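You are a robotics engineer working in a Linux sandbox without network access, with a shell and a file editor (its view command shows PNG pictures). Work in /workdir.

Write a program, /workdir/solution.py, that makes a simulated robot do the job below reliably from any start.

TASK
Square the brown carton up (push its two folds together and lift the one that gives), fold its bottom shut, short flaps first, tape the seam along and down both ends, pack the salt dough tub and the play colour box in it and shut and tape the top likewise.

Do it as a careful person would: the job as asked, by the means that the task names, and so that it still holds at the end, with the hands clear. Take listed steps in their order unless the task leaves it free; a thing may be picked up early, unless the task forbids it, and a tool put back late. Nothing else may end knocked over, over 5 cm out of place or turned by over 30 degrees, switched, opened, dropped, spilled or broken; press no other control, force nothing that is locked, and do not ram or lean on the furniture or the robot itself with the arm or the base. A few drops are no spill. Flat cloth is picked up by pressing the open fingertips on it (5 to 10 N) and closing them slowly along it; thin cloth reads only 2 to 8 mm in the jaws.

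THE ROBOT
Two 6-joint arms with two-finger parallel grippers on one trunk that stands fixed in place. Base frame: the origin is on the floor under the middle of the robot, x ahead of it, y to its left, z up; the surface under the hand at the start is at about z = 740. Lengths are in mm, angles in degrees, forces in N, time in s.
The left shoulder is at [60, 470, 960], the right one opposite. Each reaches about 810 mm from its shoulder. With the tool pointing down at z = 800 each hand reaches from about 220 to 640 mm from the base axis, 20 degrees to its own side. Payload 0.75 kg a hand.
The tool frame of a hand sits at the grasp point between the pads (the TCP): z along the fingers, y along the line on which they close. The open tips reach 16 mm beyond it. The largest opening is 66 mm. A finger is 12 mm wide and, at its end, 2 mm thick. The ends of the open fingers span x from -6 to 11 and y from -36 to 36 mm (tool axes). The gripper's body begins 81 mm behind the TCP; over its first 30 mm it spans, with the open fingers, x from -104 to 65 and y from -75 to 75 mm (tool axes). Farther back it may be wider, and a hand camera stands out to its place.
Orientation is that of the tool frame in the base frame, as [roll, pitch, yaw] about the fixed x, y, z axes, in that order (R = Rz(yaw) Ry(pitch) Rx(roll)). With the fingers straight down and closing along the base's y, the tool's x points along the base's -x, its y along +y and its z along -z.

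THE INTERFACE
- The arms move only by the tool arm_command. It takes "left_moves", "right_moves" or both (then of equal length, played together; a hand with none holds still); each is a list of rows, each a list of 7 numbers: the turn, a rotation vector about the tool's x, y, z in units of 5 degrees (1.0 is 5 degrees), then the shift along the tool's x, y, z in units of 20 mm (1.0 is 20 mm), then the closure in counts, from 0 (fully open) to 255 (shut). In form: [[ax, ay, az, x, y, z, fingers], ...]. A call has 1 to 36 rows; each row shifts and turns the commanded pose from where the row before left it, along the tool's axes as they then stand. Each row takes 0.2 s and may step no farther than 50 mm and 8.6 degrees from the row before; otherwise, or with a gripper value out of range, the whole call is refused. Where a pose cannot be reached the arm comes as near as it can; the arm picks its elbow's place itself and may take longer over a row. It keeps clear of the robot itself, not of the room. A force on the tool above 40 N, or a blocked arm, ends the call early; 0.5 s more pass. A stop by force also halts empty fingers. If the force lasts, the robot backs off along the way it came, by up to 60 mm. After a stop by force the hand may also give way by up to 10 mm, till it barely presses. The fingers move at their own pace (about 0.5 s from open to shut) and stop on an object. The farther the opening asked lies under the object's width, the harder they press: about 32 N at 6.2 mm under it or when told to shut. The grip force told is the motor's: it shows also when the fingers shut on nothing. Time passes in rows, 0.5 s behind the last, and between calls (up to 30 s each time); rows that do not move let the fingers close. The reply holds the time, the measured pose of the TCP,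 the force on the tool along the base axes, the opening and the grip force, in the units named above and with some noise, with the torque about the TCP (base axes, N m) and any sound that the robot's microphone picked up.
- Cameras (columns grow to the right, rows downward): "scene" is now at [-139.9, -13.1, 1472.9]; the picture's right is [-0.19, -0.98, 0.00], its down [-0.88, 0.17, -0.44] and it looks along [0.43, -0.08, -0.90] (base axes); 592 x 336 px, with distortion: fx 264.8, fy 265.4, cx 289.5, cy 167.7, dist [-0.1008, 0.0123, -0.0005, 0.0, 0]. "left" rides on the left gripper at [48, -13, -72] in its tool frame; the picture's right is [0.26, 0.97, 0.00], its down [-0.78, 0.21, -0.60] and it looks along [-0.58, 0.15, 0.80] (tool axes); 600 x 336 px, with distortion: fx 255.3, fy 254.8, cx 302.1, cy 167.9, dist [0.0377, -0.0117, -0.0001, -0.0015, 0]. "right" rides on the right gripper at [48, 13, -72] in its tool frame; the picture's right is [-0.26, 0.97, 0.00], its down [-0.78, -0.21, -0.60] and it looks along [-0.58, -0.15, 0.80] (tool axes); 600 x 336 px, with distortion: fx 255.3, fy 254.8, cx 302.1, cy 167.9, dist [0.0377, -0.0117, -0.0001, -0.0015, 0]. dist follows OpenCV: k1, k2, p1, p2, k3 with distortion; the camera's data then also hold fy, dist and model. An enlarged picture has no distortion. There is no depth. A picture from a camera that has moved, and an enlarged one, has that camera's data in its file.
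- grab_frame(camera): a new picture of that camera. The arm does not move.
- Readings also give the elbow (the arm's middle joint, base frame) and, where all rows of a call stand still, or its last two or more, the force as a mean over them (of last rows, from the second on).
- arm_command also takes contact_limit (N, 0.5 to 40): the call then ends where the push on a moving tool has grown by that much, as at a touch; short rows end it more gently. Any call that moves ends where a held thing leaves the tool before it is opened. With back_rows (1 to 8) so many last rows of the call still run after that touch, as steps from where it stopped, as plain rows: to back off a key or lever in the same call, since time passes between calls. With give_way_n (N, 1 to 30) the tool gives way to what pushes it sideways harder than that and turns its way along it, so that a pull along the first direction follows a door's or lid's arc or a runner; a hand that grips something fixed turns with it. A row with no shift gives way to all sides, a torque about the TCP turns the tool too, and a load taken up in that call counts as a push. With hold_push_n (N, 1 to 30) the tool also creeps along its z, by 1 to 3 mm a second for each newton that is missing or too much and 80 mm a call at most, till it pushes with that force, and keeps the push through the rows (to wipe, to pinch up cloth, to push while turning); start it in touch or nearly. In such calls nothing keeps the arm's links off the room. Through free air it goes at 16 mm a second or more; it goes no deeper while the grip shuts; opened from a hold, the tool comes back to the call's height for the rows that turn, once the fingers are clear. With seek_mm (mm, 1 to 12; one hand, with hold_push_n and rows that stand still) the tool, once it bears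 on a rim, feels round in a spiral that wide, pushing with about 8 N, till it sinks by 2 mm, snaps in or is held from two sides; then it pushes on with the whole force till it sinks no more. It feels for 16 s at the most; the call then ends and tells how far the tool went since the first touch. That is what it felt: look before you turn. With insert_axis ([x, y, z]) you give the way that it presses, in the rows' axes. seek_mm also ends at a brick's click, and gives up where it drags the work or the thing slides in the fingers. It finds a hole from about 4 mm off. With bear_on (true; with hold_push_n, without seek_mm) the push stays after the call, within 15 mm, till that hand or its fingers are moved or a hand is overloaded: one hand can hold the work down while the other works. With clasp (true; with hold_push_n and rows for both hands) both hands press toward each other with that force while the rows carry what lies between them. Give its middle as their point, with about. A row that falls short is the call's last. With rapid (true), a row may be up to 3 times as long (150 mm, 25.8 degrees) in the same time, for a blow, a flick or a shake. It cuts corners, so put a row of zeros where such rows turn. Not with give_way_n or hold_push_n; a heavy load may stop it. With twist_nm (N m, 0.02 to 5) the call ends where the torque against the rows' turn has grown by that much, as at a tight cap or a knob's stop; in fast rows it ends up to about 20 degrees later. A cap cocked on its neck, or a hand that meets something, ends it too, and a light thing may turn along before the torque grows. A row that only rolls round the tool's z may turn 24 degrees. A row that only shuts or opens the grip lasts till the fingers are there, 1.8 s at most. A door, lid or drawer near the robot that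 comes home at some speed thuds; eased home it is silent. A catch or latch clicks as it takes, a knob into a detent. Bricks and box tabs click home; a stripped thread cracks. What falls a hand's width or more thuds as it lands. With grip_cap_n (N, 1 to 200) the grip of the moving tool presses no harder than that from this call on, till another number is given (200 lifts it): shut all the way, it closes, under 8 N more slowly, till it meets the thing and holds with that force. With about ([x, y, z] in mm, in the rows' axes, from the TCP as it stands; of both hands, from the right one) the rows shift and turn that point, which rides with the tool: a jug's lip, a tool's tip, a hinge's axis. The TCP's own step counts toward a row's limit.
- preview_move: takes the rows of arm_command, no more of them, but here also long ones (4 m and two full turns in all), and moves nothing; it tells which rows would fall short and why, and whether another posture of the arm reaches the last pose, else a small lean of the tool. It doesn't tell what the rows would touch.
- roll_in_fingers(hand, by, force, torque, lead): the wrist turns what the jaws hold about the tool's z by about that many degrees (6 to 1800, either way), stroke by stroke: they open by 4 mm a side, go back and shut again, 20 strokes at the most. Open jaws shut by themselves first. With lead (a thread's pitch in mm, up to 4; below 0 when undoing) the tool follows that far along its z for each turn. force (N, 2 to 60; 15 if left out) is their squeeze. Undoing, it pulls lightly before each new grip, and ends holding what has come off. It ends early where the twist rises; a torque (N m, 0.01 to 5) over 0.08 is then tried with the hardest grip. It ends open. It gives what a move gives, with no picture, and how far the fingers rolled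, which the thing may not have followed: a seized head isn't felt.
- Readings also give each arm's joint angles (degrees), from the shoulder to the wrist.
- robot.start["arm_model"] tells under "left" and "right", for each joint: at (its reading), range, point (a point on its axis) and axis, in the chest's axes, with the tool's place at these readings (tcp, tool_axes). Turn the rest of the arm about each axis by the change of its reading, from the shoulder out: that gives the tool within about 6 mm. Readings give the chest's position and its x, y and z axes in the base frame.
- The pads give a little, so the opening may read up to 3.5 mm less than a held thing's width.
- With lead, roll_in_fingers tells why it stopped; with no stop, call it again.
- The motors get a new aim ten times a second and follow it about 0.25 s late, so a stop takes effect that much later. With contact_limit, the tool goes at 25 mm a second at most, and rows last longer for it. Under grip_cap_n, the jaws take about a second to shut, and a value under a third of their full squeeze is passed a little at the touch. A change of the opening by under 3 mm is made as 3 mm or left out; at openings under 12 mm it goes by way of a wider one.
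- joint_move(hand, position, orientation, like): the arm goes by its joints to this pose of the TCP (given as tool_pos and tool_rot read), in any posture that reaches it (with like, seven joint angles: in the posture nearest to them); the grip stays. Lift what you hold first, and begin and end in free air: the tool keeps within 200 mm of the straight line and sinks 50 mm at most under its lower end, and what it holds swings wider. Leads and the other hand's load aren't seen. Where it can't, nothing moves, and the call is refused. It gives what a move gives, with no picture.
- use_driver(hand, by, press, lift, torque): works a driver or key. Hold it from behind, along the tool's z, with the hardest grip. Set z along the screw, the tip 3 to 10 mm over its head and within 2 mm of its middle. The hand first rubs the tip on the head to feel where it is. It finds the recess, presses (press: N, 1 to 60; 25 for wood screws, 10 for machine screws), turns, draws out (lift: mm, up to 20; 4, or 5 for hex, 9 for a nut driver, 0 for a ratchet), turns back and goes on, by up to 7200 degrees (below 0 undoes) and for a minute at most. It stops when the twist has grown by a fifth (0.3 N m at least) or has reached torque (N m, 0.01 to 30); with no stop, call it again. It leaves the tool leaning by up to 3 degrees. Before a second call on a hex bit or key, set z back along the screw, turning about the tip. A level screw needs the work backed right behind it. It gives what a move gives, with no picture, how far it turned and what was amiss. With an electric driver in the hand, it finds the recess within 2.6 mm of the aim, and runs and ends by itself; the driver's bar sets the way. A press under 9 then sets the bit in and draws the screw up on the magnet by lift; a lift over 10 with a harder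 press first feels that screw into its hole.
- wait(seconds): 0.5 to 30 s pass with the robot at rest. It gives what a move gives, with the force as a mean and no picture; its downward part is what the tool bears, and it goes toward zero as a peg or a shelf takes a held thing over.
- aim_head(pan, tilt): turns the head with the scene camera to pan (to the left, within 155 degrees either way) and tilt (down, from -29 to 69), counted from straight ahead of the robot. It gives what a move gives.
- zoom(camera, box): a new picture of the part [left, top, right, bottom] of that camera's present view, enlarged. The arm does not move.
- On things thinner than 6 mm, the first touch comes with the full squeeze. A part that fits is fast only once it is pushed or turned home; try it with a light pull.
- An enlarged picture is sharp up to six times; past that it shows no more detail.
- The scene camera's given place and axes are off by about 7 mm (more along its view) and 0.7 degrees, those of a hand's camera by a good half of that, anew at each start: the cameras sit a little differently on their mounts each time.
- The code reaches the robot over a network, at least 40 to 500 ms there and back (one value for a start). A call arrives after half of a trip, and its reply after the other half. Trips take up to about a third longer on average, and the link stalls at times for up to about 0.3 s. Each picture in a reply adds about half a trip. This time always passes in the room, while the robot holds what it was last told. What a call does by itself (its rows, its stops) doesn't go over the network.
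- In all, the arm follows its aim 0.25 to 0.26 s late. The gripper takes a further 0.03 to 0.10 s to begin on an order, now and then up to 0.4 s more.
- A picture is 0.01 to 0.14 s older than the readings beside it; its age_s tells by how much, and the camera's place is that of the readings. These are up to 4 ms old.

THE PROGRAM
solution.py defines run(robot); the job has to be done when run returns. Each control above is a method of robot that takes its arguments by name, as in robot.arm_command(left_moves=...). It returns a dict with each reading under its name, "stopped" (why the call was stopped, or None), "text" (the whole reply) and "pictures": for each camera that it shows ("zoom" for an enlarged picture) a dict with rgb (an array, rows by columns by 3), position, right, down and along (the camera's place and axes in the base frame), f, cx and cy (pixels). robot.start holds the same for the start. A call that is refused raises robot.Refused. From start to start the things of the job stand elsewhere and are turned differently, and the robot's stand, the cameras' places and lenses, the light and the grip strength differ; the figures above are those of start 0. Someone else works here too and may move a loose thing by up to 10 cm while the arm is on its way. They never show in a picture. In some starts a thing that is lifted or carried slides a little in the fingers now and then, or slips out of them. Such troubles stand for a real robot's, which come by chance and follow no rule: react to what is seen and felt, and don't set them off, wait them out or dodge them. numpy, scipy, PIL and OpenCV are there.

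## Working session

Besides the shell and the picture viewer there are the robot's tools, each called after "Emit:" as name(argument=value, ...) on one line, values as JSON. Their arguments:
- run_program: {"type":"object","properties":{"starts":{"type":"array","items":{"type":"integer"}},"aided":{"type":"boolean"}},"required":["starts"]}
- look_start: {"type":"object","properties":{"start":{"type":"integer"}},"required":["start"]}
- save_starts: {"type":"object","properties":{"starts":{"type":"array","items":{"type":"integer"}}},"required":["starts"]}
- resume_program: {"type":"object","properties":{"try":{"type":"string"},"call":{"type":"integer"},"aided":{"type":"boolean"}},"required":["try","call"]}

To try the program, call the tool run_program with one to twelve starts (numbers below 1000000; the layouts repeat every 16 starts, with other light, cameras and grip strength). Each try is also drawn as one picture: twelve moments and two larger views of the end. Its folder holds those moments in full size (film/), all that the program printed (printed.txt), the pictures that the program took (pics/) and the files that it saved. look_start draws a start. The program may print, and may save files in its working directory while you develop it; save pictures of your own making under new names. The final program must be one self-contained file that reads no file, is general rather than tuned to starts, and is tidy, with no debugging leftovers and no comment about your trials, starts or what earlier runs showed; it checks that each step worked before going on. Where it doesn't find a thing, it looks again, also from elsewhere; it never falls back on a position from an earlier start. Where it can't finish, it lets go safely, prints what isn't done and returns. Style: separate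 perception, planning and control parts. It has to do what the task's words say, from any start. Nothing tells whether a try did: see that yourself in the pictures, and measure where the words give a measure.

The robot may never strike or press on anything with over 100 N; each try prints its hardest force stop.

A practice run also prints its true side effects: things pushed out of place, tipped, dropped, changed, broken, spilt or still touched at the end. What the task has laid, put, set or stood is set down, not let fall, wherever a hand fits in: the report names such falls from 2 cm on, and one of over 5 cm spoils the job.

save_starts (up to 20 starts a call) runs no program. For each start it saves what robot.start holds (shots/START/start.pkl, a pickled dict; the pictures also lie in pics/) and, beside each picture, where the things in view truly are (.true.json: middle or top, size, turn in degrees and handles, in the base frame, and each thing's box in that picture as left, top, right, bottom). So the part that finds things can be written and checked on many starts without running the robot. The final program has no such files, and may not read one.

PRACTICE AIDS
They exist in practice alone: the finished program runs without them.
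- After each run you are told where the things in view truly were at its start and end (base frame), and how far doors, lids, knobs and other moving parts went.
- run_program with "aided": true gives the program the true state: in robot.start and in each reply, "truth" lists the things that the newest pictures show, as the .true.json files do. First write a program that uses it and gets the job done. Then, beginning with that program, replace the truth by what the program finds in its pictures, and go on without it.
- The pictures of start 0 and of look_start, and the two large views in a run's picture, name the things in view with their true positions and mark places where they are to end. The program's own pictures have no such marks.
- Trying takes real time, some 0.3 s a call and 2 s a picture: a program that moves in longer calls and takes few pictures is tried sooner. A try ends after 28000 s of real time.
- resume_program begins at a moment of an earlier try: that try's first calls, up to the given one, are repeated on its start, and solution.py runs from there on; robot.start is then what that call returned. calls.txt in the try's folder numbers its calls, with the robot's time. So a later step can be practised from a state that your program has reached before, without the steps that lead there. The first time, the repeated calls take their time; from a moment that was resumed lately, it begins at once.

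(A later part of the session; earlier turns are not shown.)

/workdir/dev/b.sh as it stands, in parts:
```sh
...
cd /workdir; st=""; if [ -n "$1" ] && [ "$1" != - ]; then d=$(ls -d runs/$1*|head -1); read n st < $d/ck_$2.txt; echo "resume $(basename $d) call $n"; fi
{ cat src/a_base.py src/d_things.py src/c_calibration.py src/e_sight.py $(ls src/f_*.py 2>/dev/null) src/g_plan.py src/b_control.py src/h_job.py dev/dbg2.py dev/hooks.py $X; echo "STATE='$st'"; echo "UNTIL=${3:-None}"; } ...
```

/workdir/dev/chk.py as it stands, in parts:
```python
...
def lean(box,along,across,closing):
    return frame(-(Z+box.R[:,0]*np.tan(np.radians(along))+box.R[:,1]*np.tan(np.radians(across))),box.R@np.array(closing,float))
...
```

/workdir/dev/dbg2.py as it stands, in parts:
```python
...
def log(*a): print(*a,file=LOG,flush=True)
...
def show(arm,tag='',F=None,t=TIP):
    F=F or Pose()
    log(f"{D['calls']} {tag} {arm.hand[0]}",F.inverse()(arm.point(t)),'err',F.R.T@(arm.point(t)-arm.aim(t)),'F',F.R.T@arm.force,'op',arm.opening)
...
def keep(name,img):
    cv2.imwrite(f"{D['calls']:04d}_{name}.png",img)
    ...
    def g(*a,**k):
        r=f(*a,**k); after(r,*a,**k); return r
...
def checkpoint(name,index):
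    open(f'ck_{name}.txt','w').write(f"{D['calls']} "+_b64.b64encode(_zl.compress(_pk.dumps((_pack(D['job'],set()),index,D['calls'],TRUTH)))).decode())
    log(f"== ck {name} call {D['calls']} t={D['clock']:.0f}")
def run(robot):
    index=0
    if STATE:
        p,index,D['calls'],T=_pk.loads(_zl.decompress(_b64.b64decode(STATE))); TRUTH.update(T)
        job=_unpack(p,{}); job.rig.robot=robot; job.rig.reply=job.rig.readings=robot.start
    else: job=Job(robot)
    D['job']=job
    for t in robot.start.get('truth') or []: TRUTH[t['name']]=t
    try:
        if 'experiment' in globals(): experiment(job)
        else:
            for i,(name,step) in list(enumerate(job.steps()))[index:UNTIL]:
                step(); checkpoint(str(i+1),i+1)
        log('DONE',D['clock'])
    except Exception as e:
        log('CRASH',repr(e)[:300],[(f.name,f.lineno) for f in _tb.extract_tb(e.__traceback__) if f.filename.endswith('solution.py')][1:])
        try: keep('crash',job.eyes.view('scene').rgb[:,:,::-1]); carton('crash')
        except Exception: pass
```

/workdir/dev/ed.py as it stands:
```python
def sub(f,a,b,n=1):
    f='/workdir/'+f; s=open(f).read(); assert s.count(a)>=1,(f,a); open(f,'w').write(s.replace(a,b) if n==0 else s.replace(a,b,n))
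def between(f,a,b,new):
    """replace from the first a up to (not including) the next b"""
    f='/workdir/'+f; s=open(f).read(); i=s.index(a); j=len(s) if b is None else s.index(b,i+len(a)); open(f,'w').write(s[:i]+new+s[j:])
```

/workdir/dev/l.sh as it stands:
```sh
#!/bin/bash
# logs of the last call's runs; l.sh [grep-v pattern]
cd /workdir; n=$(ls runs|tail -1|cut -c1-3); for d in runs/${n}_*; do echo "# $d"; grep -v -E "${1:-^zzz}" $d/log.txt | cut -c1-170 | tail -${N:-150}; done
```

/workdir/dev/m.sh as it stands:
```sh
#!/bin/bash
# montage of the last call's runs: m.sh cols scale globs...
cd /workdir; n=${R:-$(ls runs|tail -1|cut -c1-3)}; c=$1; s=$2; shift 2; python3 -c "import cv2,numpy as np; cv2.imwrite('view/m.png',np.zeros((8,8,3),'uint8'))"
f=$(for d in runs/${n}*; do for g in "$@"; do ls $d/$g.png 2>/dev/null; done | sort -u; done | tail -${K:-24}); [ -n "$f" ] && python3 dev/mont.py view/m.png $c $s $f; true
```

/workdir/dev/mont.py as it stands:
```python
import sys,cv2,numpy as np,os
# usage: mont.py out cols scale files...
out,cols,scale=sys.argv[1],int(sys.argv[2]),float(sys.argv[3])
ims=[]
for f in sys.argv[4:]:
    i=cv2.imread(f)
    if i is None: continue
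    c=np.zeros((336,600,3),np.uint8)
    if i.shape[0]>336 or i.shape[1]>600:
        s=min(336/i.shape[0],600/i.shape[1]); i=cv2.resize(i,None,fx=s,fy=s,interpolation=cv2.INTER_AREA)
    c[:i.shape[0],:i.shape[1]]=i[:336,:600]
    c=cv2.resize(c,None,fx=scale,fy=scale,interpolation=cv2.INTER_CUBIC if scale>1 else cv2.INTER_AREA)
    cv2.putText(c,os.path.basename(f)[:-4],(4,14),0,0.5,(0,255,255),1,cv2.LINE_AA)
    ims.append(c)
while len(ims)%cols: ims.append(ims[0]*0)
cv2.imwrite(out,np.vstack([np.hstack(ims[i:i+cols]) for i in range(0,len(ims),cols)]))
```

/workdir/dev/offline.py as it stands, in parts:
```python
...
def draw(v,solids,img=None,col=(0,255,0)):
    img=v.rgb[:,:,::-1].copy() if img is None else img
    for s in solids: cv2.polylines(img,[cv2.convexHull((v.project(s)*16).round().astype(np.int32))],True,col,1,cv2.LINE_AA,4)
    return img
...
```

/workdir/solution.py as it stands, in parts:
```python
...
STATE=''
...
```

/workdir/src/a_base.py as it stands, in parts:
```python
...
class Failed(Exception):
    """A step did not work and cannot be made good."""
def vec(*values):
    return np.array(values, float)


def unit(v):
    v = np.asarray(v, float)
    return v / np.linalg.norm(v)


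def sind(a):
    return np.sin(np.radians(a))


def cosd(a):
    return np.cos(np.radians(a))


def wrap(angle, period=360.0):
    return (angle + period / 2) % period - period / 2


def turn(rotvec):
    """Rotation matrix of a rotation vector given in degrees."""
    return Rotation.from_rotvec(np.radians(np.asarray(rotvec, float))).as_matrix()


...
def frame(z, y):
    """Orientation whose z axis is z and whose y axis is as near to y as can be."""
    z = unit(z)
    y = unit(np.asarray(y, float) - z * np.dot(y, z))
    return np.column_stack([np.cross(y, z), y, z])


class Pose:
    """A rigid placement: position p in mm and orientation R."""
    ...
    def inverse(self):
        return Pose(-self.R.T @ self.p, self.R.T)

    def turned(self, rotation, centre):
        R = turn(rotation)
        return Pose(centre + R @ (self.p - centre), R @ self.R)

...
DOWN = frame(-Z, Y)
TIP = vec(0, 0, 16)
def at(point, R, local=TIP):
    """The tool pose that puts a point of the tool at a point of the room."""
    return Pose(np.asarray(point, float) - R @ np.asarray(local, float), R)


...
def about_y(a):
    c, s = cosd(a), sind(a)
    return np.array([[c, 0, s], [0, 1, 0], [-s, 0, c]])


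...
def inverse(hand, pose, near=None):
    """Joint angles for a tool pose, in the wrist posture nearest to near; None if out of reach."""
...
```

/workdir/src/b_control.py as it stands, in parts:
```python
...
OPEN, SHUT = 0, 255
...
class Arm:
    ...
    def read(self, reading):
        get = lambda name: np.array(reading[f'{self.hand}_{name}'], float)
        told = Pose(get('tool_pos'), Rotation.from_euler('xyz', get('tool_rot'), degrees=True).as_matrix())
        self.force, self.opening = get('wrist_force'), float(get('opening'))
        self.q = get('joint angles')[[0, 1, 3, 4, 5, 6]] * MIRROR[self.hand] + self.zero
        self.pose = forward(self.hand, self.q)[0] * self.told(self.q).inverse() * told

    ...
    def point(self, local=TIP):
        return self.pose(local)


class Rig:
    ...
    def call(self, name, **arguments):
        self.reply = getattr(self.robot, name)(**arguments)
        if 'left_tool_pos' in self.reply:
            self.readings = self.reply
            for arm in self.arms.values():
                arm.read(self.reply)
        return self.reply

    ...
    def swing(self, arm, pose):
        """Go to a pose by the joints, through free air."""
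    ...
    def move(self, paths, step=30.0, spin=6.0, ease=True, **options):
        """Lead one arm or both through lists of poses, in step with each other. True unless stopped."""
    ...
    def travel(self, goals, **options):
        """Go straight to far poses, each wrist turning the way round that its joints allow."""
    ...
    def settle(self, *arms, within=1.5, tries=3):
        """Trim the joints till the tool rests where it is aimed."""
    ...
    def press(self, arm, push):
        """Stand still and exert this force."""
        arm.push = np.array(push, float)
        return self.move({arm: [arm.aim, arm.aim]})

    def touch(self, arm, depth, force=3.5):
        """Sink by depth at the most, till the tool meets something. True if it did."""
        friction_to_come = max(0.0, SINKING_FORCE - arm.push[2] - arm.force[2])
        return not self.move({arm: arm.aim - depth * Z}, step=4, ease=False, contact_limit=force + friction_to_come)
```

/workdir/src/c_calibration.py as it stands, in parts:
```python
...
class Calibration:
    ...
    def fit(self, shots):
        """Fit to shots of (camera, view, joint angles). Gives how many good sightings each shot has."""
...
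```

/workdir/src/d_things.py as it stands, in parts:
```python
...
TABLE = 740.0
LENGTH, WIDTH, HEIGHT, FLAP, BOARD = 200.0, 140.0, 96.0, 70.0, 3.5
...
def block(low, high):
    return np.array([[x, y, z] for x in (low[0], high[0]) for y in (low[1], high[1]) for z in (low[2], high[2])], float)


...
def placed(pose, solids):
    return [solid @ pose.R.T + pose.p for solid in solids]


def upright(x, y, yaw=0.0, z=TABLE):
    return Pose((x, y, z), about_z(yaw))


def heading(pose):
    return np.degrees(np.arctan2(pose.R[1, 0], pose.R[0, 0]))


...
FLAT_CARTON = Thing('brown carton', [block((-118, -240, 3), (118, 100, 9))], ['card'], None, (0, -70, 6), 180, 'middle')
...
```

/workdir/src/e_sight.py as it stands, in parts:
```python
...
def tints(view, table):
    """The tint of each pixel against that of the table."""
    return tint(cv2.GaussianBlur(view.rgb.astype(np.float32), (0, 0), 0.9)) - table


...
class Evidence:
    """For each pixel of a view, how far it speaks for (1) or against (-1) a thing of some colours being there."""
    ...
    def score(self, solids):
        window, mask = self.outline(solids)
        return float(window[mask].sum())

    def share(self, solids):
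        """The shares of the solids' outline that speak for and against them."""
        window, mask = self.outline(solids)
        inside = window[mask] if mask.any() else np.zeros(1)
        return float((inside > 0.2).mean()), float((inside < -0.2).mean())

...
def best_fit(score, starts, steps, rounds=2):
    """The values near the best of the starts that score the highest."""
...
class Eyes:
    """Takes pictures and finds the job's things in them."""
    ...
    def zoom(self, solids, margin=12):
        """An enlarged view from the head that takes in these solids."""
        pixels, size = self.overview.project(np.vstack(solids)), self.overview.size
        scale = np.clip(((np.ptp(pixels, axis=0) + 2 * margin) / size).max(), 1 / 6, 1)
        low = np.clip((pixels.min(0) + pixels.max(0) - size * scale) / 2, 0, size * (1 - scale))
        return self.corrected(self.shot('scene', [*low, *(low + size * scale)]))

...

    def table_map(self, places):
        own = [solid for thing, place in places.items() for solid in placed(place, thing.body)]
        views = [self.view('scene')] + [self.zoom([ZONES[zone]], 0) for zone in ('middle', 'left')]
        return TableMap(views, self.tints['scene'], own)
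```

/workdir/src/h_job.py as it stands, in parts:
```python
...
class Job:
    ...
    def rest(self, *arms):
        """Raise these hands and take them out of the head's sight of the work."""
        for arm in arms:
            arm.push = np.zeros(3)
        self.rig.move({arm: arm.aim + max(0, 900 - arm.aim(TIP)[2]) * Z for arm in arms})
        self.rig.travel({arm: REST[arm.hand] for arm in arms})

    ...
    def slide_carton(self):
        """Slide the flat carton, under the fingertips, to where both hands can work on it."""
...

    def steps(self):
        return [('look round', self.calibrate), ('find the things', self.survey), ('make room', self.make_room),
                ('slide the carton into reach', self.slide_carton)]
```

Emit:
run_program(starts=[0,3,6,11,14], aided=true)

```text
start 0: the program ran to its end; ended at 178 s after 107 calls; force stops 0; side effects: none; picture: runs/075_start0/film.png
truly, at the start (base frame, mm): brown carton middle [472.0, -96.0, 742.0], turned -92.0 degrees; salt dough tub middle [300.0, 72.0, 771.0], turned 142.0 degrees; brown carton inside top [430.0, -95.0, 813.0], turned -92.0 degrees; play colour box middle [466.0, 128.0, 765.0], turned -179.0 degrees; brown carton back bottom flap middle [384.0, -233.0, 751.0], turned to 0.0 degrees (shut 90.0, open 0.0); brown carton front bottom flap middle [388.0, -93.0, 742.0], turned to 0.0 degrees (shut 90.0, open 0.0); brown carton left bottom flap middle [393.0, -63.0, 748.0], turned to 0.0 degrees (shut 90.0, open 0.0); brown carton back wall middle [468.0, -236.0, 751.0], turned to 178.0 degrees (shut 90.0, open 0.0); brown carton left wall middle [473.0, -66.0, 748.0], turned to 2.0 degrees (shut 90.0, open 0.0); noodle die middle [328.0, 350.0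, 747.0], turned 90.0 degrees; pin cap middle [423.0, 350.0, 749.0], turned 90.0 degrees; brown carton back top flap middle [551.0, -238.0, 751.0], turned to 0.0 degrees (shut 90.0, open 0.0); brown carton left top flap middle [552.0, -68.0, 748.0], turned to 0.0 degrees (shut 90.0, open 0.0); brown carton front top flap middle [555.0, -98.0, 742.0], turned to 0.0 degrees (shut 90.0, open 0.0); press piston middle [528.0, 345.0, 777.0], turned 90.0 degrees; red tape gun middle [436.0, -430.0, 769.0], turned 5.0 degrees
truly, at the end (base frame, mm): brown carton middle [412.0, -57.0, 742.0], turned -90.0 degrees; salt dough tub middle [353.0, 254.0, 771.0], turned 163.0 degrees; brown carton inside top [370.0, -56.0, 813.0], turned -90.0 degrees; play colour box middle [467.0, 242.0, 765.0], turned 136.0 degrees; noodle die middle [328.0, 350.0, 747.0], turned 90.0 degrees; red tape gun middle [436.0, -430.0, 769.0], turned 5.0 degrees; pin cap middle [423.0, 350.0, 749.0], turned 90.0 degrees; star die middle [338.0, 440.0, 747.0], turned 90.0 degrees; lever knob middle [433.0, 440.0, 757.0], turned 90.0 degrees; press piston middle [528.0, 345.0, 777.0], turned 90.0 degrees; press barrel middle [538.0, 435.0, 775.0], turned 90.0 degrees; brown carton right wall middle [411.0, -227.0, 744.0], turned to 2.0 degrees (shut 90.0, open 0.0); brown carton back bottom flap middle [327.0, -196.0, 751.0], turned to 0.0 degrees (shut 90.0, open 0.0); brown carton back wall middle [411.0, -196.0, 751.0], turned to 178.0 degrees (shut 90.0, open 0.0); press stand middle [486.0, 565.0, 837.0], turned -90.0 degrees; brown carton back top flap middle [495.0, -197.0, 751.0], turned to 0.0 degrees (shut 90.0, open 0.0)
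truly, parts that move: brown carton back bottom flap turns from 90 (shut) to 0 (open) degrees: 0 at the start, 0 to 0 on the way, 0 at the end; brown carton front bottom flap turns from 90 (shut) to 0 (open) degrees: 0 at the start, 0 to 0.1 on the way, 0.1 at the end; brown carton left bottom flap turns from 90 (shut) to 0 (open) degrees: 0 at the start, 0 to 0 on the way, 0 at the end; brown carton back wall turns from 90 (shut) to 0 (open) degrees: 178 at the start, 178 to 178 on the way, 178 at the end; brown carton left wall turns from 90 (shut) to 0 (open) degrees: 2 at the start, 2 to 2 on the way, 2 at the end; brown carton back top flap turns from 90 (shut) to 0 (open) degrees: 0 at the start, 0 to 0 on the way, 0 at the end; brown carton left top flap turns from 90 (shut) to 0 (open) degrees: 0 at the start, 0 to 0 on the way, 0 at the end; brown carton front top flap turns from 90 (shut) to 0 (open) degrees: 0 at the start, 0 to 0 on the way, 0 at the end

start 3: the program ran to its end; ended at 180 s after 115 calls; force stops 0; side effects: none; picture: runs/075_start3/film.png
truly, at the start (base frame, mm): salt dough tub middle [433.0, 96.0, 771.0], turned 100.0 degrees; brown carton inside top [425.0, -122.0, 813.0], turned -77.0 degrees; play colour box middle [479.0, 200.0, 765.0], turned 19.0 degrees; pivot pin middle [443.0, 695.0, 780.0], turned 90.0 degrees; pin block middle [443.0, 695.0, 762.0], turned -90.0 degrees; catch dish middle [328.0, 690.0, 751.0], turned 90.0 degrees; brown carton left bottom flap middle [381.0, -102.0, 748.0], turned to 0.0 degrees (shut 90.0, open 0.0); brown carton front bottom flap middle [384.0, -132.0, 742.0], turned to 0.0 degrees (shut 90.0, open 0.0); press lever middle [456.0, 775.0, 756.0],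 turned -86.0 degrees; brown carton back bottom flap middle [416.0, -268.0, 751.0], turned to 0.0 degrees (shut 90.0, open 0.0); press stand middle [485.0, 565.0, 837.0], turned -90.0 degrees; brown carton left wall middle [459.0, -83.0, 748.0], turned to 2.0 degrees (shut 90.0, open 0.0); brown carton back wall middle [498.0, -249.0, 751.0], turned to 178.0 degrees (shut 90.0, open 0.0); brown carton left top flap middle [537.0, -65.0, 748.0], turned to 0.0 degrees (shut 90.0, open 0.0); brown carton front top flap middle [547.0, -94.0, 742.0], turned to 0.0 degrees (shut 90.0, open 0.0); star die middle [338.0, 440.0, 747.0], turned 90.0 degrees
truly, at the end (base frame, mm): brown carton middle [410.0, -70.0, 742.0], turned -90.0 degrees; salt dough tub middle [350.0, 244.0, 771.0], turned 121.0 degrees; brown carton inside top [367.0, -70.0, 813.0], turned -90.0 degrees; play colour box middle [463.0, 221.0, 765.0], turned -44.0 degrees; noodle die middle [328.0, 350.0, 747.0], turned 90.0 degrees; star die middle [338.0, 440.0, 747.0], turned 90.0 degrees; pin cap middle [423.0, 350.0, 749.0], turned 90.0 degrees; red tape gun middle [458.0, -443.0, 769.0], turned -3.0 degrees; lever knob middle [433.0, 440.0, 757.0], turned 90.0 degrees; brown carton right bottom flap middle [330.0, -240.0, 744.0], turned to 0.0 degrees (shut 90.0, open 0.0); press piston middle [528.0, 345.0, 777.0], turned 90.0 degrees; brown carton right wall middle [410.0, -240.0, 744.0], turned to 2.0 degrees (shut 90.0, open 0.0); brown carton back bottom flap middle [326.0, -210.0, 750.0], turned to 0.1 degrees (shut 90.0, open 0.0); brown carton back wall middle [410.0, -210.0, 751.0], turned to 178.0 degrees (shut 90.0, open 0.0); press barrel middle [538.0, 435.0, 775.0], turned 90.0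 degrees; brown carton right top flap middle [490.0, -240.0, 744.0], turned to -0.0 degrees (shut 90.0, open 0.0)
truly, parts that move: brown carton left bottom flap turns from 90 (shut) to 0 (open) degrees: 0 at the start, 0 to 0 on the way, 0 at the end; brown carton front bottom flap turns from 90 (shut) to 0 (open) degrees: 0 at the start, 0 to 0.1 on the way, 0.1 at the end; brown carton back bottom flap turns from 90 (shut) to 0 (open) degrees: 0 at the start, 0 to 0.1 on the way, 0.1 at the end; brown carton left wall turns from 90 (shut) to 0 (open) degrees: 2 at the start, 2 to 2 on the way, 2 at the end; brown carton back wall turns from 90 (shut) to 0 (open) degrees: 178 at the start, 178 to 178 on the way, 178 at the end; brown carton left top flap turns from 90 (shut) to 0 (open) degrees: 0 at the start, 0 to 0 on the way, 0 at the end; brown carton front top flap turns from 90 (shut) to 0 (open) degrees: 0 at the start, 0 to 0 on the way, 0 at the end; brown carton back top flap turns from 90 (shut) to 0 (open) degrees: 0 at the start, 0 to 0 on the way, 0 at the end

start 6: the program ran to its end; ended at 216 s after 141 calls; force stops 0; side effects: none; picture: runs/075_start6/film.png
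truly, at the start (base frame, mm): brown carton middle [364.0, 16.0, 742.0], turned -81.0 degrees; salt dough tub middle [613.0, 196.0, 771.0], turned 31.0 degrees; brown carton inside top [323.0, 10.0, 813.0], turned -81.0 degrees; play colour box middle [430.0, 217.0, 765.0], turned 10.0 degrees; brown carton back bottom flap middle [303.0, -135.0, 751.0], turned to 0.0 degrees (shut 90.0, open 0.0); brown carton back wall middle [386.0, -122.0, 751.0], turned to 178.0 degrees (shut 90.0, open 0.0); brown carton back top flap middle [468.0, -110.0, 751.0], turned to 0.0 degrees (shut 90.0, open 0.0); brown carton front bottom flap middle [281.0, 3.0, 742.0], turned to 0.0 degrees (shut 90.0, open 0.0); brown carton left bottom flap middle [281.0, 34.0, 748.0], turned to 0.0 degrees (shut 90.0, open 0.0); brown carton left wall middle [360.0, 46.0, 748.0], turned to 2.0 degrees (shut 90.0, open 0.0); brown carton front top flap middle [447.0, 29.0, 742.0], turned to 0.0 degrees (shut 90.0, open 0.0); brown carton left top flap middle [439.0, 58.0, 748.0], turned to 0.0 degrees (shut 90.0, open 0.0); noodle die middle [378.0, 350.0, 747.0], turned 90.0 degrees; pin cap middle [473.0, 350.0, 749.0], turned 90.0 degrees; star die middle [388.0, 440.0, 747.0], turned 90.0 degrees; press piston middle [578.0, 345.0, 777.0], turned 90.0 degrees
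truly, at the end (base frame, mm): brown carton middle [407.0, -81.0, 742.0], turned -92.0 degrees; salt dough tub middle [353.0, 279.0, 771.0], turned 72.0 degrees; brown carton inside top [365.0, -80.0, 813.0], turned -92.0 degrees; play colour box middle [441.0, 268.0, 765.0], turned 91.0 degrees; noodle die middle [378.0, 350.0, 747.0], turned 90.0 degrees; star die middle [388.0, 440.0, 747.0], turned 90.0 degrees; pin cap middle [473.0, 350.0, 749.0], turned 90.0 degrees; brown carton right bottom flap middle [321.0, -248.0, 744.0], turned to 0.0 degrees (shut 90.0, open 0.0); brown carton right wall middle [401.0, -251.0, 744.0], turned to 2.0 degrees (shut 90.0, open 0.0); lever knob middle [483.0, 440.0, 757.0], turned 90.0 degrees; brown carton back bottom flap middle [319.0, -218.0, 751.0], turned to 0.0 degrees (shut 90.0, open 0.0); brown carton back wall middle [402.0, -221.0, 751.0], turned to 178.0 degrees (shut 90.0, open 0.0); red tape gun middle [537.0, -455.0, 769.0], turned -6.0 degrees; press piston middle [578.0, 345.0, 777.0], turned 90.0 degrees; brown carton back top flap middle [486.0, -224.0, 751.0], turned to 0.0 degrees (shut 90.0, open 0.0); press barrel middle [588.0, 435.0, 775.0], turned 90.0 degrees
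truly, parts that move: brown carton back bottom flap turns from 90 (shut) to 0 (open) degrees: 0 at the start, 0 to 0 on the way, 0 at the end; brown carton back wall turns from 90 (shut) to 0 (open) degrees: 178 at the start, 178 to 178 on the way, 178 at the end; brown carton back top flap turns from 90 (shut) to 0 (open) degrees: 0 at the start, 0 to 0 on the way, 0 at the end; brown carton front bottom flap turns from 90 (shut) to 0 (open) degrees: 0 at the start, 0 to 0.1 on the way, 0.1 at the end; brown carton left bottom flap turns from 90 (shut) to 0 (open) degrees: 0 at the start, 0 to 0 on the way, 0 at the end; brown carton left wall turns from 90 (shut) to 0 (open) degrees: 2 at the start, 2 to 2 on the way, 2 at the end; brown carton front top flap turns from 90 (shut) to 0 (open) degrees: 0 at the start, 0 to 0 on the way, 0 at the end; brown carton left top flap turns from 90 (shut) to 0 (open) degrees: 0 at the start, 0 to 0 on the way, 0 at the end

start 11: the program ran to its end; ended at 177 s after 127 calls; force stops 0; side effects: none; picture: runs/075_start11/film.png
truly, at the start (base frame, mm): brown carton middle [403.0, -195.0, 742.0], turned -90.0 degrees; salt dough tub middle [414.0, 79.0, 771.0], turned 88.0 degrees; brown carton inside top [361.0, -195.0, 813.0], turned -90.0 degrees; play colour box middle [519.0, -40.0, 765.0], turned -175.0 degrees; brown carton back wall middle [403.0, -335.0, 751.0], turned to 178.0 degrees (shut 90.0, open 0.0); brown carton back top flap middle [487.0, -335.0, 751.0], turned to 0.0 degrees (shut 90.0, open 0.0); brown carton back bottom flap middle [319.0, -335.0, 751.0], turned to 0.0 degrees (shut 90.0, open 0.0); brown carton left wall middle [403.0, -165.0, 748.0], turned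 to 2.0 degrees (shut 90.0, open 0.0); brown carton front top flap middle [487.0, -195.0, 742.0], turned to 0.0 degrees (shut 90.0, open 0.0); brown carton front bottom flap middle [319.0, -195.0, 742.0], turned to 0.0 degrees (shut 90.0, open 0.0); brown carton left top flap middle [483.0, -165.0, 748.0], turned to 0.0 degrees (shut 90.0, open 0.0); brown carton left bottom flap middle [323.0, -165.0, 748.0], turned to 0.0 degrees (shut 90.0, open 0.0); noodle die middle [328.0, 250.0, 747.0], turned 90.0 degrees; pin cap middle [423.0, 250.0, 749.0], turned 90.0 degrees; red tape gun middle [442.0, -571.0, 769.0], turned 10.0 degrees; press piston middle [528.0, 245.0, 777.0], turned 90.0 degrees
truly, at the end (base frame, mm): brown carton middle [407.0, -82.0, 742.0], turned -90.0 degrees; salt dough tub middle [473.0, 200.0, 771.0], turned 27.0 degrees; brown carton inside top [365.0, -81.0, 813.0], turned -90.0 degrees; play colour box middle [270.0, 195.0, 765.0], turned 90.0 degrees; star die middle [338.0, 340.0, 747.0], turned 90.0 degrees; lever knob middle [433.0, 340.0, 757.0], turned 90.0 degrees; noodle die middle [328.0, 250.0, 747.0], turned 90.0 degrees; pin cap middle [423.0, 250.0, 749.0], turned 90.0 degrees; brown carton right bottom flap middle [326.0, -251.0, 744.0], turned to 0.0 degrees (shut 90.0, open 0.0); press barrel middle [538.0, 335.0, 775.0], turned 90.0 degrees; press stand middle [486.0, 465.0, 837.0], turned -90.0 degrees; brown carton right wall middle [406.0, -252.0, 744.0], turned to 2.0 degrees (shut 90.0, open 0.0); brown carton back bottom flap middle [322.0, -221.0, 751.0], turned to 0.0 degrees (shut 90.0, open 0.0); press piston middle [528.0, 245.0, 777.0], turned 90.0 degrees; red tape gun middle [442.0, -571.0, 769.0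], turned 10.0 degrees; brown carton back wall middle [406.0, -222.0, 751.0], turned to 178.0 degrees (shut 90.0, open 0.0)
truly, parts that move: brown carton back wall turns from 90 (shut) to 0 (open) degrees: 178 at the start, 178 to 178 on the way, 178 at the end; brown carton back top flap turns from 90 (shut) to 0 (open) degrees: 0 at the start, 0 to 0 on the way, 0 at the end; brown carton back bottom flap turns from 90 (shut) to 0 (open) degrees: 0 at the start, 0 to 0 on the way, 0 at the end; brown carton left wall turns from 90 (shut) to 0 (open) degrees: 2 at the start, 2 to 2 on the way, 2 at the end; brown carton front top flap turns from 90 (shut) to 0 (open) degrees: 0 at the start, 0 to 0 on the way, 0 at the end; brown carton front bottom flap turns from 90 (shut) to 0 (open) degrees: 0 at the start, 0 to 0.1 on the way, 0.1 at the end; brown carton left top flap turns from 90 (shut) to 0 (open) degrees: 0 at the start, 0 to 0 on the way, 0 at the end; brown carton left bottom flap turns from 90 (shut) to 0 (open) degrees: 0 at the start, 0 to 0 on the way, 0 at the end

start 14: the program ran to its end; ended at 247 s after 127 calls; force stops 0; side effects: none; picture: runs/075_start14/film.png
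truly, at the start (base frame, mm): salt dough tub middle [338.0, 45.0, 771.0], turned -177.0 degrees; brown carton inside top [455.0, -121.0, 813.0], turned -139.0 degrees; play colour box middle [340.0, 219.0, 765.0], turned -21.0 degrees; brown carton back bottom flap middle [321.0, -180.0, 751.0], turned to 0.0 degrees (shut 90.0, open 0.0); brown carton back wall middle [376.0, -244.0, 751.0], turned to 178.0 degrees (shut 90.0, open 0.0); brown carton left bottom flap middle [453.0, -72.0, 748.0], turned to 0.0 degrees (shut 90.0, open 0.0); brown carton front bottom flap middle [427.0, -89.0, 742.0], turned to 0.0 degrees (shut 90.0, open 0.0); brown carton back top flap middle [431.0, -307.0, 751.0], turned to 0.0 degrees (shut 90.0, open 0.0); noodle die middle [328.0, 350.0, 747.0], turned 90.0 degrees; pin cap middle [423.0, 350.0, 749.0], turned 90.0 degrees; brown carton left wall middle [505.0, -133.0, 748.0], turned to 2.0 degrees (shut 90.0, open 0.0); press piston middle [528.0, 345.0, 777.0], turned 90.0 degrees; brown carton front top flap middle [537.0, -216.0, 742.0], turned to 0.0 degrees (shut 90.0, open 0.0); brown carton left top flap middle [557.0, -193.0, 748.0], turned to 0.0 degrees (shut 90.0, open 0.0); star die middle [338.0, 440.0, 747.0], turned 90.0 degrees; red tape gun middle [469.0, -436.0, 769.0], turned -1.0 degrees
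truly, at the end (base frame, mm): brown carton middle [408.0, -63.0, 742.0], turned -93.0 degrees; salt dough tub middle [379.0, 287.0, 771.0], turned 163.0 degrees; brown carton inside top [366.0, -61.0, 813.0], turned -93.0 degrees; play colour box middle [300.0, 224.0, 765.0], turned 90.0 degrees; noodle die middle [328.0, 350.0, 747.0], turned 90.0 degrees; pin cap middle [423.0, 350.0, 749.0], turned 90.0 degrees; star die middle [338.0, 440.0, 747.0], turned 90.0 degrees; red tape gun middle [469.0, -436.0, 769.0], turned -1.0 degrees; lever knob middle [433.0, 440.0, 757.0], turned 90.0 degrees; press piston middle [528.0, 345.0, 777.0], turned 90.0 degrees; brown carton right bottom flap middle [320.0, -228.0, 744.0], turned to 0.1 degrees (shut 90.0, open 0.0); brown carton right wall middle [399.0, -233.0, 744.0], turned to 2.0 degrees (shut 90.0, open 0.0); press barrel middle [538.0, 435.0, 775.0], turned 90.0 degrees; brown carton back bottom flap middle [317.0, -198.0, 751.0], turned to 0.0 degrees (shut 90.0, open 0.0); brown carton back wall middle [401.0, -202.0, 751.0], turned to 178.0 degrees (shut 90.0, open 0.0); brown carton back top flap middle [485.0, -207.0, 751.0], turned to 0.0 degrees (shut 90.0, open 0.0)
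truly, parts that move: brown carton back bottom flap turns from 90 (shut) to 0 (open) degrees: 0 at the start, 0 to 0 on the way, 0 at the end; brown carton back wall turns from 90 (shut) to 0 (open) degrees: 178 at the start, 178 to 178 on the way, 178 at the end; brown carton left bottom flap turns from 90 (shut) to 0 (open) degrees: 0 at the start, 0 to 0 on the way, 0 at the end; brown carton front bottom flap turns from 90 (shut) to 0 (open) degrees: 0 at the start, 0 to 0.1 on the way, 0.1 at the end; brown carton back top flap turns from 90 (shut) to 0 (open) degrees: 0 at the start, 0 to 0 on the way, 0 at the end; brown carton left wall turns from 90 (shut) to 0 (open) degrees: 2 at the start, 2 to 2 on the way, 2 at the end; brown carton front top flap turns from 90 (shut) to 0 (open) degrees: 0 at the start, 0 to 0 on the way, 0 at the end; brown carton left top flap turns from 90 (shut) to 0 (open) degrees: 0 at the start, 0 to 0 on the way, 0 at the end
```

```bash
cd /workdir && dev/l.sh "see (gun|tub S|box S)|ck [12]"
```

```text
# runs/075_start0
   44 see carton S [463.9 -98.3  -0.7]  err [-8.1 -2.3  1.3]
   58 see tub H [294.   71.6   0. ]  err [-6.  -0.4 -0. ]
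   77 see box H [460.  126.1  -0.2]  err [-6.  -1.9 -1.2]
== ck 3 call 93 t=152
   94 see carton S [465.  -97.8  -0.9]  err [-7.  -1.8  1.1]
   107 see carton S [404.1 -58.    0.8]  err [-7.9 -1.   0.8]
== ck 4 call 107 t=177
DONE 176.9
# runs/075_start11
   44 see carton S [ 400.8 -193.7    1.4]  err [-2.2  1.3  1.4]
   58 see tub H [414.7  78.8   0. ]  err [ 0.7 -0.2  0. ]
   77 see box H [512.5 -40.2   4.4]  err [-6.5 -0.2 -0.6]
   97 see box H [300.5   2.1   1.1]  err [-2.5  0.1  0.1]
== ck 3 call 112 t=153
   113 see carton S [ 401.1 -193.8    1.2]  err [-1.9  1.2  1.2]
   127 see carton S [404.4 -79.1   1. ]  err [-2.6  2.9  1. ]
== ck 4 call 127 t=177
DONE 177.0
# runs/075_start14
   44 see carton S [ 479.9 -151.6  -48.5]  err [-2.1  0.4  0.5]
   58 see tub H [337.7  45.1   0. ]  err [-0.3  0.1 -0. ]
   78 see box H [340.9 219.9 -21.3]  err [ 0.9  0.9 -0.3]
== ck 3 call 94 t=181
   95 see carton S [ 478.9 -151.4  -48.5]  err [-3.1  0.6  0.5]
   112 see carton S [458.  -93.2 -35.9]  err [-24.   58.8  13.1]
   127 see carton S [406.5 -61.2  -2. ]  err [-1.5  1.8  1. ]
== ck 4 call 127 t=246
DONE 245.9
# runs/075_start3
   44 see carton S [ 462.1 -115.3   13.5]  err [-3.9 -2.3  0.5]
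   58 see tub H [435.4  93.3   0. ]  err [ 2.4 -2.7  0. ]
   75 see box H [477.5 195.2  17.1]  err [-1.5 -4.8 -1.9]
== ck 3 call 90 t=134
   91 see carton S [ 461.7 -115.    13.2]  err [-4.3 -2.   0.2]
   104 see carton S [415.7 -73.6   6.9]  err [-3.3 -2.6 -0.1]
   115 see carton S [407.1 -72.1   0.2]  err [-2.9 -2.1  0.2]
== ck 4 call 115 t=180
DONE 180.0
# runs/075_start6
   44 see carton S [363.5  16.6  10.3]  err [-0.5  0.6  1.3]
   58 see tub H [615.1 198.6   0. ]  err [ 2.1  2.6 -0. ]
   78 see box H [431.  219.7   6.1]  err [ 1.   2.7 -3.9]
   97 see box H [441.4 259.3  32. ]  err [  1.4  12.3 -16. ]
   ! 102 park:1046 stopped in row 5 (left hand): the held thing left the tool; the commanded pose is now the measured one
   109 see box H [435.4 260.2  31.6]  err [ 0.4  3.2 -1.4]
== ck 3 call 126 t=191
   127 see carton S [363.9  16.6  10.1]  err [-0.1  0.6  1.1]
   141 see carton S [408.3 -79.   -0.4]  err [1.3 2.  1.6]
== ck 4 call 141 t=216
DONE 215.7
```

```bash
cd /workdir
python3 - <<'E'
exec(open('/workdir/dev/ed.py').read())
open('/workdir/src/d_things.py','a').write('''

def lying_tube(angle):
    """The carton on its front wall, its side walls raised by angle, in the flat carton's frame."""
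    up, out = vec(0, -cosd(angle), sind(angle)), vec(0, sind(angle), cosd(angle)) * BOARD
    left, right = vec(0, LENGTH / 2, BOARD), vec(0, -LENGTH / 2, BOARD)
    section = [left - BOARD * Z, left + out, right - BOARD * Z, right - out]
    section += [point + WIDTH * up for point in (left + BOARD * Z, left + out, right + BOARD * Z, right - out)]
    return [np.array([point + x * X for point in section for x in (-HEIGHT / 2 - FLAP, HEIGHT / 2 + FLAP)])]


def carton_block(low, high):
    """The outside of the squared carton between two heights over its middle."""
    return block((-LENGTH / 2 - BOARD, -WIDTH / 2 - BOARD, low), (LENGTH / 2 + BOARD, WIDTH / 2 + BOARD, high))


LID, RIM = HEIGHT / 2 + BOARD / 2, HEIGHT / 2 + FLAP
''')
sub('src/e_sight.py','    def table_map(self','''    def fit(self, shape, starts, steps, colours=('card',), neutral=()):
        """The values of a shape that fit the head's view the best; None if the shape does not show."""
        view = self.zoom([solid for start in starts for solid in shape(*start)], 22)
        evidence = Evidence(view, self.tints['scene'], colours, neutral)
        values = best_fit(lambda values: evidence.score(shape(*values)), starts, steps, rounds=3)
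        shown, against = evidence.share(shape(*values))
        return values if shown > 0.45 and against < 0.12 else None

    def tube(self, near):
        """The place of the lying carton and the angle that its walls are raised by."""
        values = self.fit(lambda x, y, yaw, angle: placed(upright(x, y, yaw), lying_tube(angle)),
                          [(*near.p[:2], heading(near), angle) for angle in range(2, 130, 11)], (12, 12, 6, 10))
        return (None, None) if values is None else (upright(*values[:3]), values[3])

    def carton(self, near, low, high):
        """The place of the standing carton's middle, if it reaches from low to high about that."""
        place = lambda x, y, yaw: upright(x, y, yaw, TABLE - low)
        starts = [(near.p[0] + dx, near.p[1] + dy, heading(near) + yaw)
                  for dx, dy, yaw in product((-25, 0, 25), (-25, 0, 25), (-15, 0, 15))]
        values = self.fit(lambda *values: placed(place(*values), [carton_block(low, high)]), starts, (12, 12, 6))
        return None if values is None else place(*values)

    def table_map(self''')
open('/workdir/src/g_plan.py','a').write('''

def tipped(place, lean):
    """Fingers down and closing along the lying carton's width, their tips ahead toward its left fold by lean."""
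    return place.R @ turn((lean, 0, 0)) @ DOWN


def raised(angle):
    """How the top of the lying carton has moved, in its frame, when the side walls stand at angle."""
    return WIDTH * vec(0, -cosd(angle), sind(angle))


def flap_pinch():
    """The right hand's pose on the long flap at -y of the standing carton, in the carton's frame."""
    return at((-15, -WIDTH / 2 - BOARD / 2, HEIGHT / 2 + 39), about_y(-25) @ DOWN)


def as_standing(place):
    """The frame that the squared, lying carton has when it stands, its end toward the robot being the upper one."""
    return place * Pose((0, 0, WIDTH / 2 + BOARD), np.column_stack([Y, -Z, -X]))


def raising_route(place, goal):
    """Poses of the carton as it is turned up about its far edge and drawn in toward a goal."""
    lying, edge = as_standing(place), place(RIM, 0, 0)
    route = [lying.turned(place.R @ Y * angle, edge) + place.R @ vec(-back, -0.9 * angle, 3 + 0.1 * angle)
             for angle, back in ((15, 30), (30, 77), (50, 150), (70, 192), (90, 235))]
    return route + [goal + 12 * Z]
''')
between('src/h_job.py','    def steps(self)',None,'''    def lift_fold(self, place, angle):
        """Push the carton's two folds together and lift the right one, till the walls lean past upright."""
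        rig, left, right = self.rig, self.left, self.right
        left.closure = right.closure = SHUT
        prop, lifter = tipped(place, -42), tipped(place, 12)
        rig.travel({left: at(place(0, 130, 170), prop), right: at(place(0, -258, 170), lifter)})
        rig.move({left: at(place(0, 117, 20), prop), right: at(place(0, -258, 20), lifter)})
        rig.touch(left, 40)
        rig.touch(right, 40)
        low = {arm: arm.point()[2] - TABLE for arm in (left, right)}
        fold = lambda angle: vec(0, -LENGTH / 2 - BOARD * sind(angle), low[right] - 2) + raised(angle)
        left.push = -2 * Z
        rig.move({left: at(place(0, LENGTH / 2 - 1, low[left]), prop),
                  right: [at(place(0, -258, fold(angle)[2]), lifter), at(place(fold(angle)), lifter)]}, step=8)

        def squeeze(angle):
            way = unit(LENGTH * Y - raised(angle)) * np.interp(angle, (6, 15, 30, 60), (14, 10, 5, 2.5))
            left.push, right.push = place.R @ vec(0, -way[1], -3), place.R @ way

        squeeze(angle)
        rig.move({left: [left.aim] * 2, right: [right.aim] * 2})
        shift = {left: place.inverse()(left.point())[1] - LENGTH / 2, right: (place.inverse()(right.point()) - fold(angle))[1]}
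        held = at(place(0, LENGTH / 2 + shift[left], low[left]), prop)
        for step in (6, 10, 15, 22, 30, 45, 60, 75, 86):
            if step > angle:
                squeeze(step)
                rig.move({left: held, right: at(place(fold(step) + shift[right] * Y), lifter)}, step=10)
        face = vec(0, 6.5, 7)
        hinge = right.point(face) - place.R @ raised(83)
        for step, push in ((87, (0, 2.5, -1)), (94, (0, 2.5, -7))):
            right.push = place.R @ push
            rig.move({right: at(hinge + place.R @ raised(step), tipped(place, 0 if step < 90 else -5), face)}, step=5, spin=3)
        left.push = np.zeros(3)
        rig.move({left: [left.aim + place.R @ vec(0, 25, 8), left.aim + place.R @ vec(0, 60, 190)]})
        right.push = place.R @ vec(0, 1.8, -6)
        rig.move({right: at(hinge + place.R @ raised(105), tipped(place, -4), face)}, step=8, spin=3)
        return place + place.R @ Y * shift[left]

    def overbend(self, place, angle, furthest=141):
        """Lean the walls far past upright by a fingertip on top, so that they spring back to square."""
        rig, left, right = self.rig, self.left, self.right
        left.closure, presser = SHUT, tipped(place, -40)
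        top = lambda angle, rise=0.0: at(place(vec(0, -25, 2 * BOARD + rise) + raised(angle)), presser)
        rig.travel({left: top(angle, 60)})
        rig.move({left: top(angle, 18)})
        if not rig.touch(left, 40):
            return
        rise = left.point()[2] - top(angle)(TIP)[2]
        rig.press(left, place.R @ vec(0, 1.5, -6))
        if right.push.any():
            right.push = np.zeros(3)
            rig.move({right: [right.aim + place.R @ vec(0, -20, 10), right.aim + place.R @ vec(0, -120, 60)]})
        for step in np.linspace(angle, furthest, 5)[1:]:
            left.push = place.R @ vec(0, np.interp(step, (90, 120), (2.5, 0)), -np.interp(step, (100, 140), (8, 4)))
            rig.move({left: top(step, rise)}, step=8)
        rig.call('wait', seconds=6)
        left.push = np.zeros(3)
        rig.move({left: [top(step, rise + 0.15 * (furthest - step)) for step in np.linspace(furthest, 100, 4)[1:]]
                  + [top(90, 35)]}, step=10)

    def square_up(self):
        for _ in range(5):
            place, angle = self.eyes.tube(self.places[FLAT_CARTON])
            if place is None or angle < 9:
                self.slide_carton()
                place, angle = self.places[FLAT_CARTON], 2
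            self.places[FLAT_CARTON] = place
            if abs(angle - 90) < 6:
                return
            if angle < 76:
                place, angle = self.lift_fold(place, angle), 105
            self.overbend(place, angle)
            self.rest(self.left, self.right)
        raise Failed('the carton does not stay square')

    def stand_up(self):
        """Take the lying carton by its upper bottom flap and stand it on its head at the taping station."""
        rig, arm, place = self.rig, self.right, self.places[FLAT_CARTON]
        goal = self.stations.taping + (RIM + 1) * Z
        level = as_standing(place) * flap_pinch()
        grip = level.turned(place.R @ Y * 18, level(TIP))
        arm.closure = OPEN
        rig.swing(arm, grip - 60 * grip.R[:, 2] + 90 * Z)
        rig.move({arm: grip - 50 * grip.R[:, 2]})
        rig.settle(arm)
        rig.move({arm: grip}, step=10)
        rig.grip(arm, SHUT)
        rig.move({arm: [pose * flap_pinch() for pose in raising_route(place, goal)]}, step=12, spin=4)
        rig.settle(arm)
        rig.move({arm: goal * flap_pinch()}, step=4)
        rig.grip(arm, 150)
        rig.move({arm: arm.aim - 80 * arm.aim.R[:, 2]})
        self.rest(arm)
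        self.carton = self.eyes.carton(goal, -RIM, RIM)

    def steps(self):
        return [('look round', self.calibrate), ('find the things', self.survey), ('make room', self.make_room),
                ('slide the carton into reach', self.slide_carton), ('square the carton up', self.square_up),
                ('stand it on its head', self.stand_up)]
''')
open('/workdir/dev/hooks.py','w').write('''
_fit=Eyes.fit
def _fit2(self,shape,starts,steps,*a,**k):
    z=self.zoom; got=[]
    self.zoom=lambda *aa:(got.append(z(*aa)),got[-1])[1]
    try: r=_fit(self,shape,starts,steps,*a,**k)
    finally: del self.zoom
    name=_sys._getframe(1).f_code.co_name
    keep(name,draw(got[0],[] if r is None else shape(*r))); log(f"   {D['calls']} fit {name}",r,truebox()); carton()
    return r
Eyes.fit=_fit2
def truebox():
    if 'brown carton' not in TRUTH: return ''
    t=TRUTH['brown carton']
    if t['tilt']<45: return 'true',vec(*t['centre'][:2],wrap(t['yaw']+90,180))
    B=true_box(); return 'true',vec(*B.p,heading(B))
def true_box():
    T=lambda n:np.array(TRUTH['brown carton '+n]['centre'] if n else TRUTH['brown carton']['centre'])
    yaw=TRUTH['brown carton']['yaw']; a=vec(cosd(yaw),sind(yaw),0); a*=np.sign(a[1])
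    b=np.cross(Z,a); f=T('')
    ins=np.array([t['centre'] for n,t in TRUTH.items() if n.endswith(' wall')]).mean(0); side=np.sign((ins-f)@b)
    return Pose(f+side*b*71.75,np.column_stack([a,b,Z]))
''')
E
python3 - <<'E'
import sys; sys.path.insert(0,'/workdir/dev')
exec(open('/workdir/dev/offline.py').read())
C=upright(400,-60,0); g=as_standing(C)*flap_pinch(); print(C.inverse()(g(TIP)),g.R, inverse('right',g.turned(Y*18,g(TIP))))
for p in raising_route(C,upright(350,-125,135,859)): print(p.p,inverse('right',p*flap_pinch()))
E
dev/b.sh 075_start0 4
```

```text
[-87.  -15.  145.2] [[ 0.4  0.   0.9]
 [-0.9  0.   0.4]
 [ 0.  -1.   0. ]] [  77.6   23.3  129.4 -118.2   58.4   72.9]
[393.  -73.5 846. ] [  74.8   14.2  131.4 -118.2   56.4   65.7]
[375.6 -87.  868.7] [ 68.9   0.6 128.1 -96.8  35.8  43.3]
[ 348.5 -105.   885.6] [ 58.   -5.8 118.7 -35.3  27.8 -15.5]
[ 354.7 -123.   886. ] [ 42.2   2.  103.9   8.8  43.4 -57. ]
[ 356.5 -141.   870. ] [ 31.2  16.2  89.   23.9  63.3 -67.5]
[ 350. -125.  871.] [ 37.6  36.2  56.3  24.8  90.8 -97.7]
resume 075_start0 call 107
```

```bash
cd /workdir && cat > dev/b.sh <<'E'
#!/bin/bash
# build the debugging version: b.sh ["run-prefixes" ck|- -] [until]; an experiment(job) or extra hooks may be given in $X (a file)
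cd /workdir; st=""; if [ -n "$1" ] && [ "$1" != - ]; then for p in $1; do for d in runs/$p*; do [ -f $d/ck_$2.txt ] || continue; read n s < $d/ck_$2.txt; st="$st $s"; echo -n "$(basename $d):$n  "; done; done; echo; fi
{ cat src/a_base.py src/d_things.py src/c_calibration.py src/e_sight.py $(ls src/f_*.py 2>/dev/null) src/g_plan.py src/b_control.py src/h_job.py dev/dbg2.py dev/hooks.py $X; echo "STATE='$st'.split()"; echo "UNTIL=${3:-None}"; } > solution.py; python3 -m pyflakes solution.py 2>/dev/null | grep -v "unable to detect\|redefinition\|imported but"; python3 -m py_compile solution.py
E
python3 - <<'E'
exec(open('/workdir/dev/ed.py').read())
sub('dev/dbg2.py',"""    open(f'ck_{name}.txt','w')""","""    D['job'].rig.call('wait',seconds=.5); D['job'].stamp=D['clock']
    open(f'ck_{name}.txt','w')""")
sub('dev/dbg2.py',"""        p,index,D['calls'],T=_pk.loads(_zl.decompress(_b64.b64decode(STATE))); TRUTH.update(T)
""","""        S=[_pk.loads(_zl.decompress(_b64.b64decode(s))) for s in STATE]
        p,index,D['calls'],T=min(S,key=lambda s:abs(s[0][3].get('stamp',(0,0))[1]-robot.start.get('clock',0))); TRUTH.update(T)
""")
E
dev/b.sh 075_start0 4
```

```text
075_start0:107  
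```

Emit:
resume_program(try="075_start0", call=107, aided=true)

```text
start 0: the program ran to its end; ended at 334 s after 72 calls; force stops 0; side effects: none; picture: runs/076_start0/film.png
truly, at the start (base frame, mm): brown carton middle [472.0, -96.0, 742.0], turned -92.0 degrees; salt dough tub middle [300.0, 72.0, 771.0], turned 142.0 degrees; brown carton inside top [430.0, -95.0, 813.0], turned -92.0 degrees; play colour box middle [466.0, 128.0, 765.0], turned -179.0 degrees; brown carton back bottom flap middle [384.0, -233.0, 751.0], turned to 0.0 degrees (shut 90.0, open 0.0); brown carton front bottom flap middle [388.0, -93.0, 742.0], turned to 0.0 degrees (shut 90.0, open 0.0); brown carton left bottom flap middle [393.0, -63.0, 748.0], turned to 0.0 degrees (shut 90.0, open 0.0); brown carton back wall middle [468.0, -236.0, 751.0], turned to 178.0 degrees (shut 90.0, open 0.0); brown carton left wall middle [473.0, -66.0, 748.0], turned to 2.0 degrees (shut 90.0, open 0.0); noodle die middle [328.0, 350.0, 747.0], turned 90.0 degrees; pin cap middle [423.0, 350.0, 749.0], turned 90.0 degrees; brown carton back top flap middle [551.0, -238.0, 751.0], turned to 0.0 degrees (shut 90.0, open 0.0); brown carton left top flap middle [552.0, -68.0, 748.0], turned to 0.0 degrees (shut 90.0, open 0.0); brown carton front top flap middle [555.0, -98.0, 742.0], turned to 0.0 degrees (shut 90.0, open 0.0); press piston middle [528.0, 345.0, 777.0], turned 90.0 degrees; red tape gun middle [436.0, -430.0, 769.0], turned 5.0 degrees
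truly, at the end (base frame, mm): brown carton middle [418.0, 92.0, 742.0], turned -89.0 degrees; salt dough tub middle [353.0, 254.0, 771.0], turned 163.0 degrees; brown carton inside top [376.0, 91.0, 813.0], turned -89.0 degrees; play colour box middle [467.0, 242.0, 765.0], turned 136.0 degrees; noodle die middle [328.0, 350.0, 747.0], turned 90.0 degrees; red tape gun middle [436.0, -430.0, 769.0], turned 5.0 degrees; pin cap middle [423.0, 350.0, 749.0], turned 90.0 degrees; star die middle [338.0, 440.0, 747.0], turned 90.0 degrees; lever knob middle [433.0, 440.0, 757.0], turned 90.0 degrees; press piston middle [528.0, 345.0, 777.0], turned 90.0 degrees; press barrel middle [538.0, 435.0, 775.0], turned 90.0 degrees; brown carton left bottom flap middle [337.0, 122.0, 760.0], turned to 0.1 degrees (shut 90.0, open 0.0); brown carton left wall middle [417.0, 124.0, 760.0], turned to 11.7 degrees (shut 90.0, open 0.0); press stand middle [486.0, 565.0, 837.0], turned -90.0 degrees; brown carton front bottom flap middle [334.0, 90.0, 742.0], turned to 0.1 degrees (shut 90.0, open 0.0); brown carton left top flap middle [497.0, 126.0, 760.0], turned to 0.1 degrees (shut 90.0, open 0.0)
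truly, parts that move: brown carton back bottom flap turns from 90 (shut) to 0 (open) degrees: 0 at the start, 0 to 0 on the way, 0 at the end; brown carton front bottom flap turns from 90 (shut) to 0 (open) degrees: 0 at the start, 0 to 0.2 on the way, 0.1 at the end; brown carton left bottom flap turns from 90 (shut) to 0 (open) degrees: 0 at the start, 0 to 0.1 on the way, 0.1 at the end; brown carton back wall turns from 90 (shut) to 0 (open) degrees: 178 at the start, 91.3 to 178 on the way, 168.3 at the end; brown carton left wall turns from 90 (shut) to 0 (open) degrees: 2 at the start, 2 to 88.7 on the way, 11.7 at the end; brown carton back top flap turns from 90 (shut) to 0 (open) degrees: 0 at the start, 0 to 0.1 on the way, 0.1 at the end; brown carton left top flap turns from 90 (shut) to 0 (open) degrees: 0 at the start, 0 to 0.1 on the way, 0.1 at the end; brown carton front top flap turns from 90 (shut) to 0 (open) degrees: 0 at the start, 0 to 0.1 on the way, 0.1 at the end
```

```bash
cd /workdir && dev/l.sh; dev/m.sh 3 0.7 "0*"
```

```text
# runs/076_start0
   108 fit tube [408.3 -60.1   0.8  -2.9] ('true', array([412., -57.,   0.]))
   T  ([412.0, -57.0, 742.0], -90.0, 0) lw=2
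   109 see carton S [404.8 -58.4   0.6]  err [-7.2 -1.4  0.6]
   134 fit tube [440.5 -49.4  14.9 154.4] ('true', array([421.,  81.,   1.]))
   T  ([421.0, 81.0, 742.0], -89.0, 0) lw=36 rbf=1
   140 fit tube [427.3 -53.7   5.8 167.5] ('true', array([420.,  88.,   1.]))
   T  ([420.0, 88.0, 742.0], -89.0, 0) lw=18 rbf=1
   153 fit tube [425.5 -53.3   4.5 171.7] ('true', array([419.,  89.,   1.]))
   T  ([419.0, 89.0, 742.0], -89.0, 0) lw=13 rbf=1
   166 fit tube [426.7 -51.8   4.5 174.4] ('true', array([419.,  90.,   1.]))
   T  ([419.0, 90.0, 742.0], -89.0, 0) lw=12 rbf=1
CRASH Failed('the carton does not stay square') [('square_up', 1225)]
   T crash ([418.0, 92.0, 742.0], -89.0, 0) lw=12 rbf=1
```

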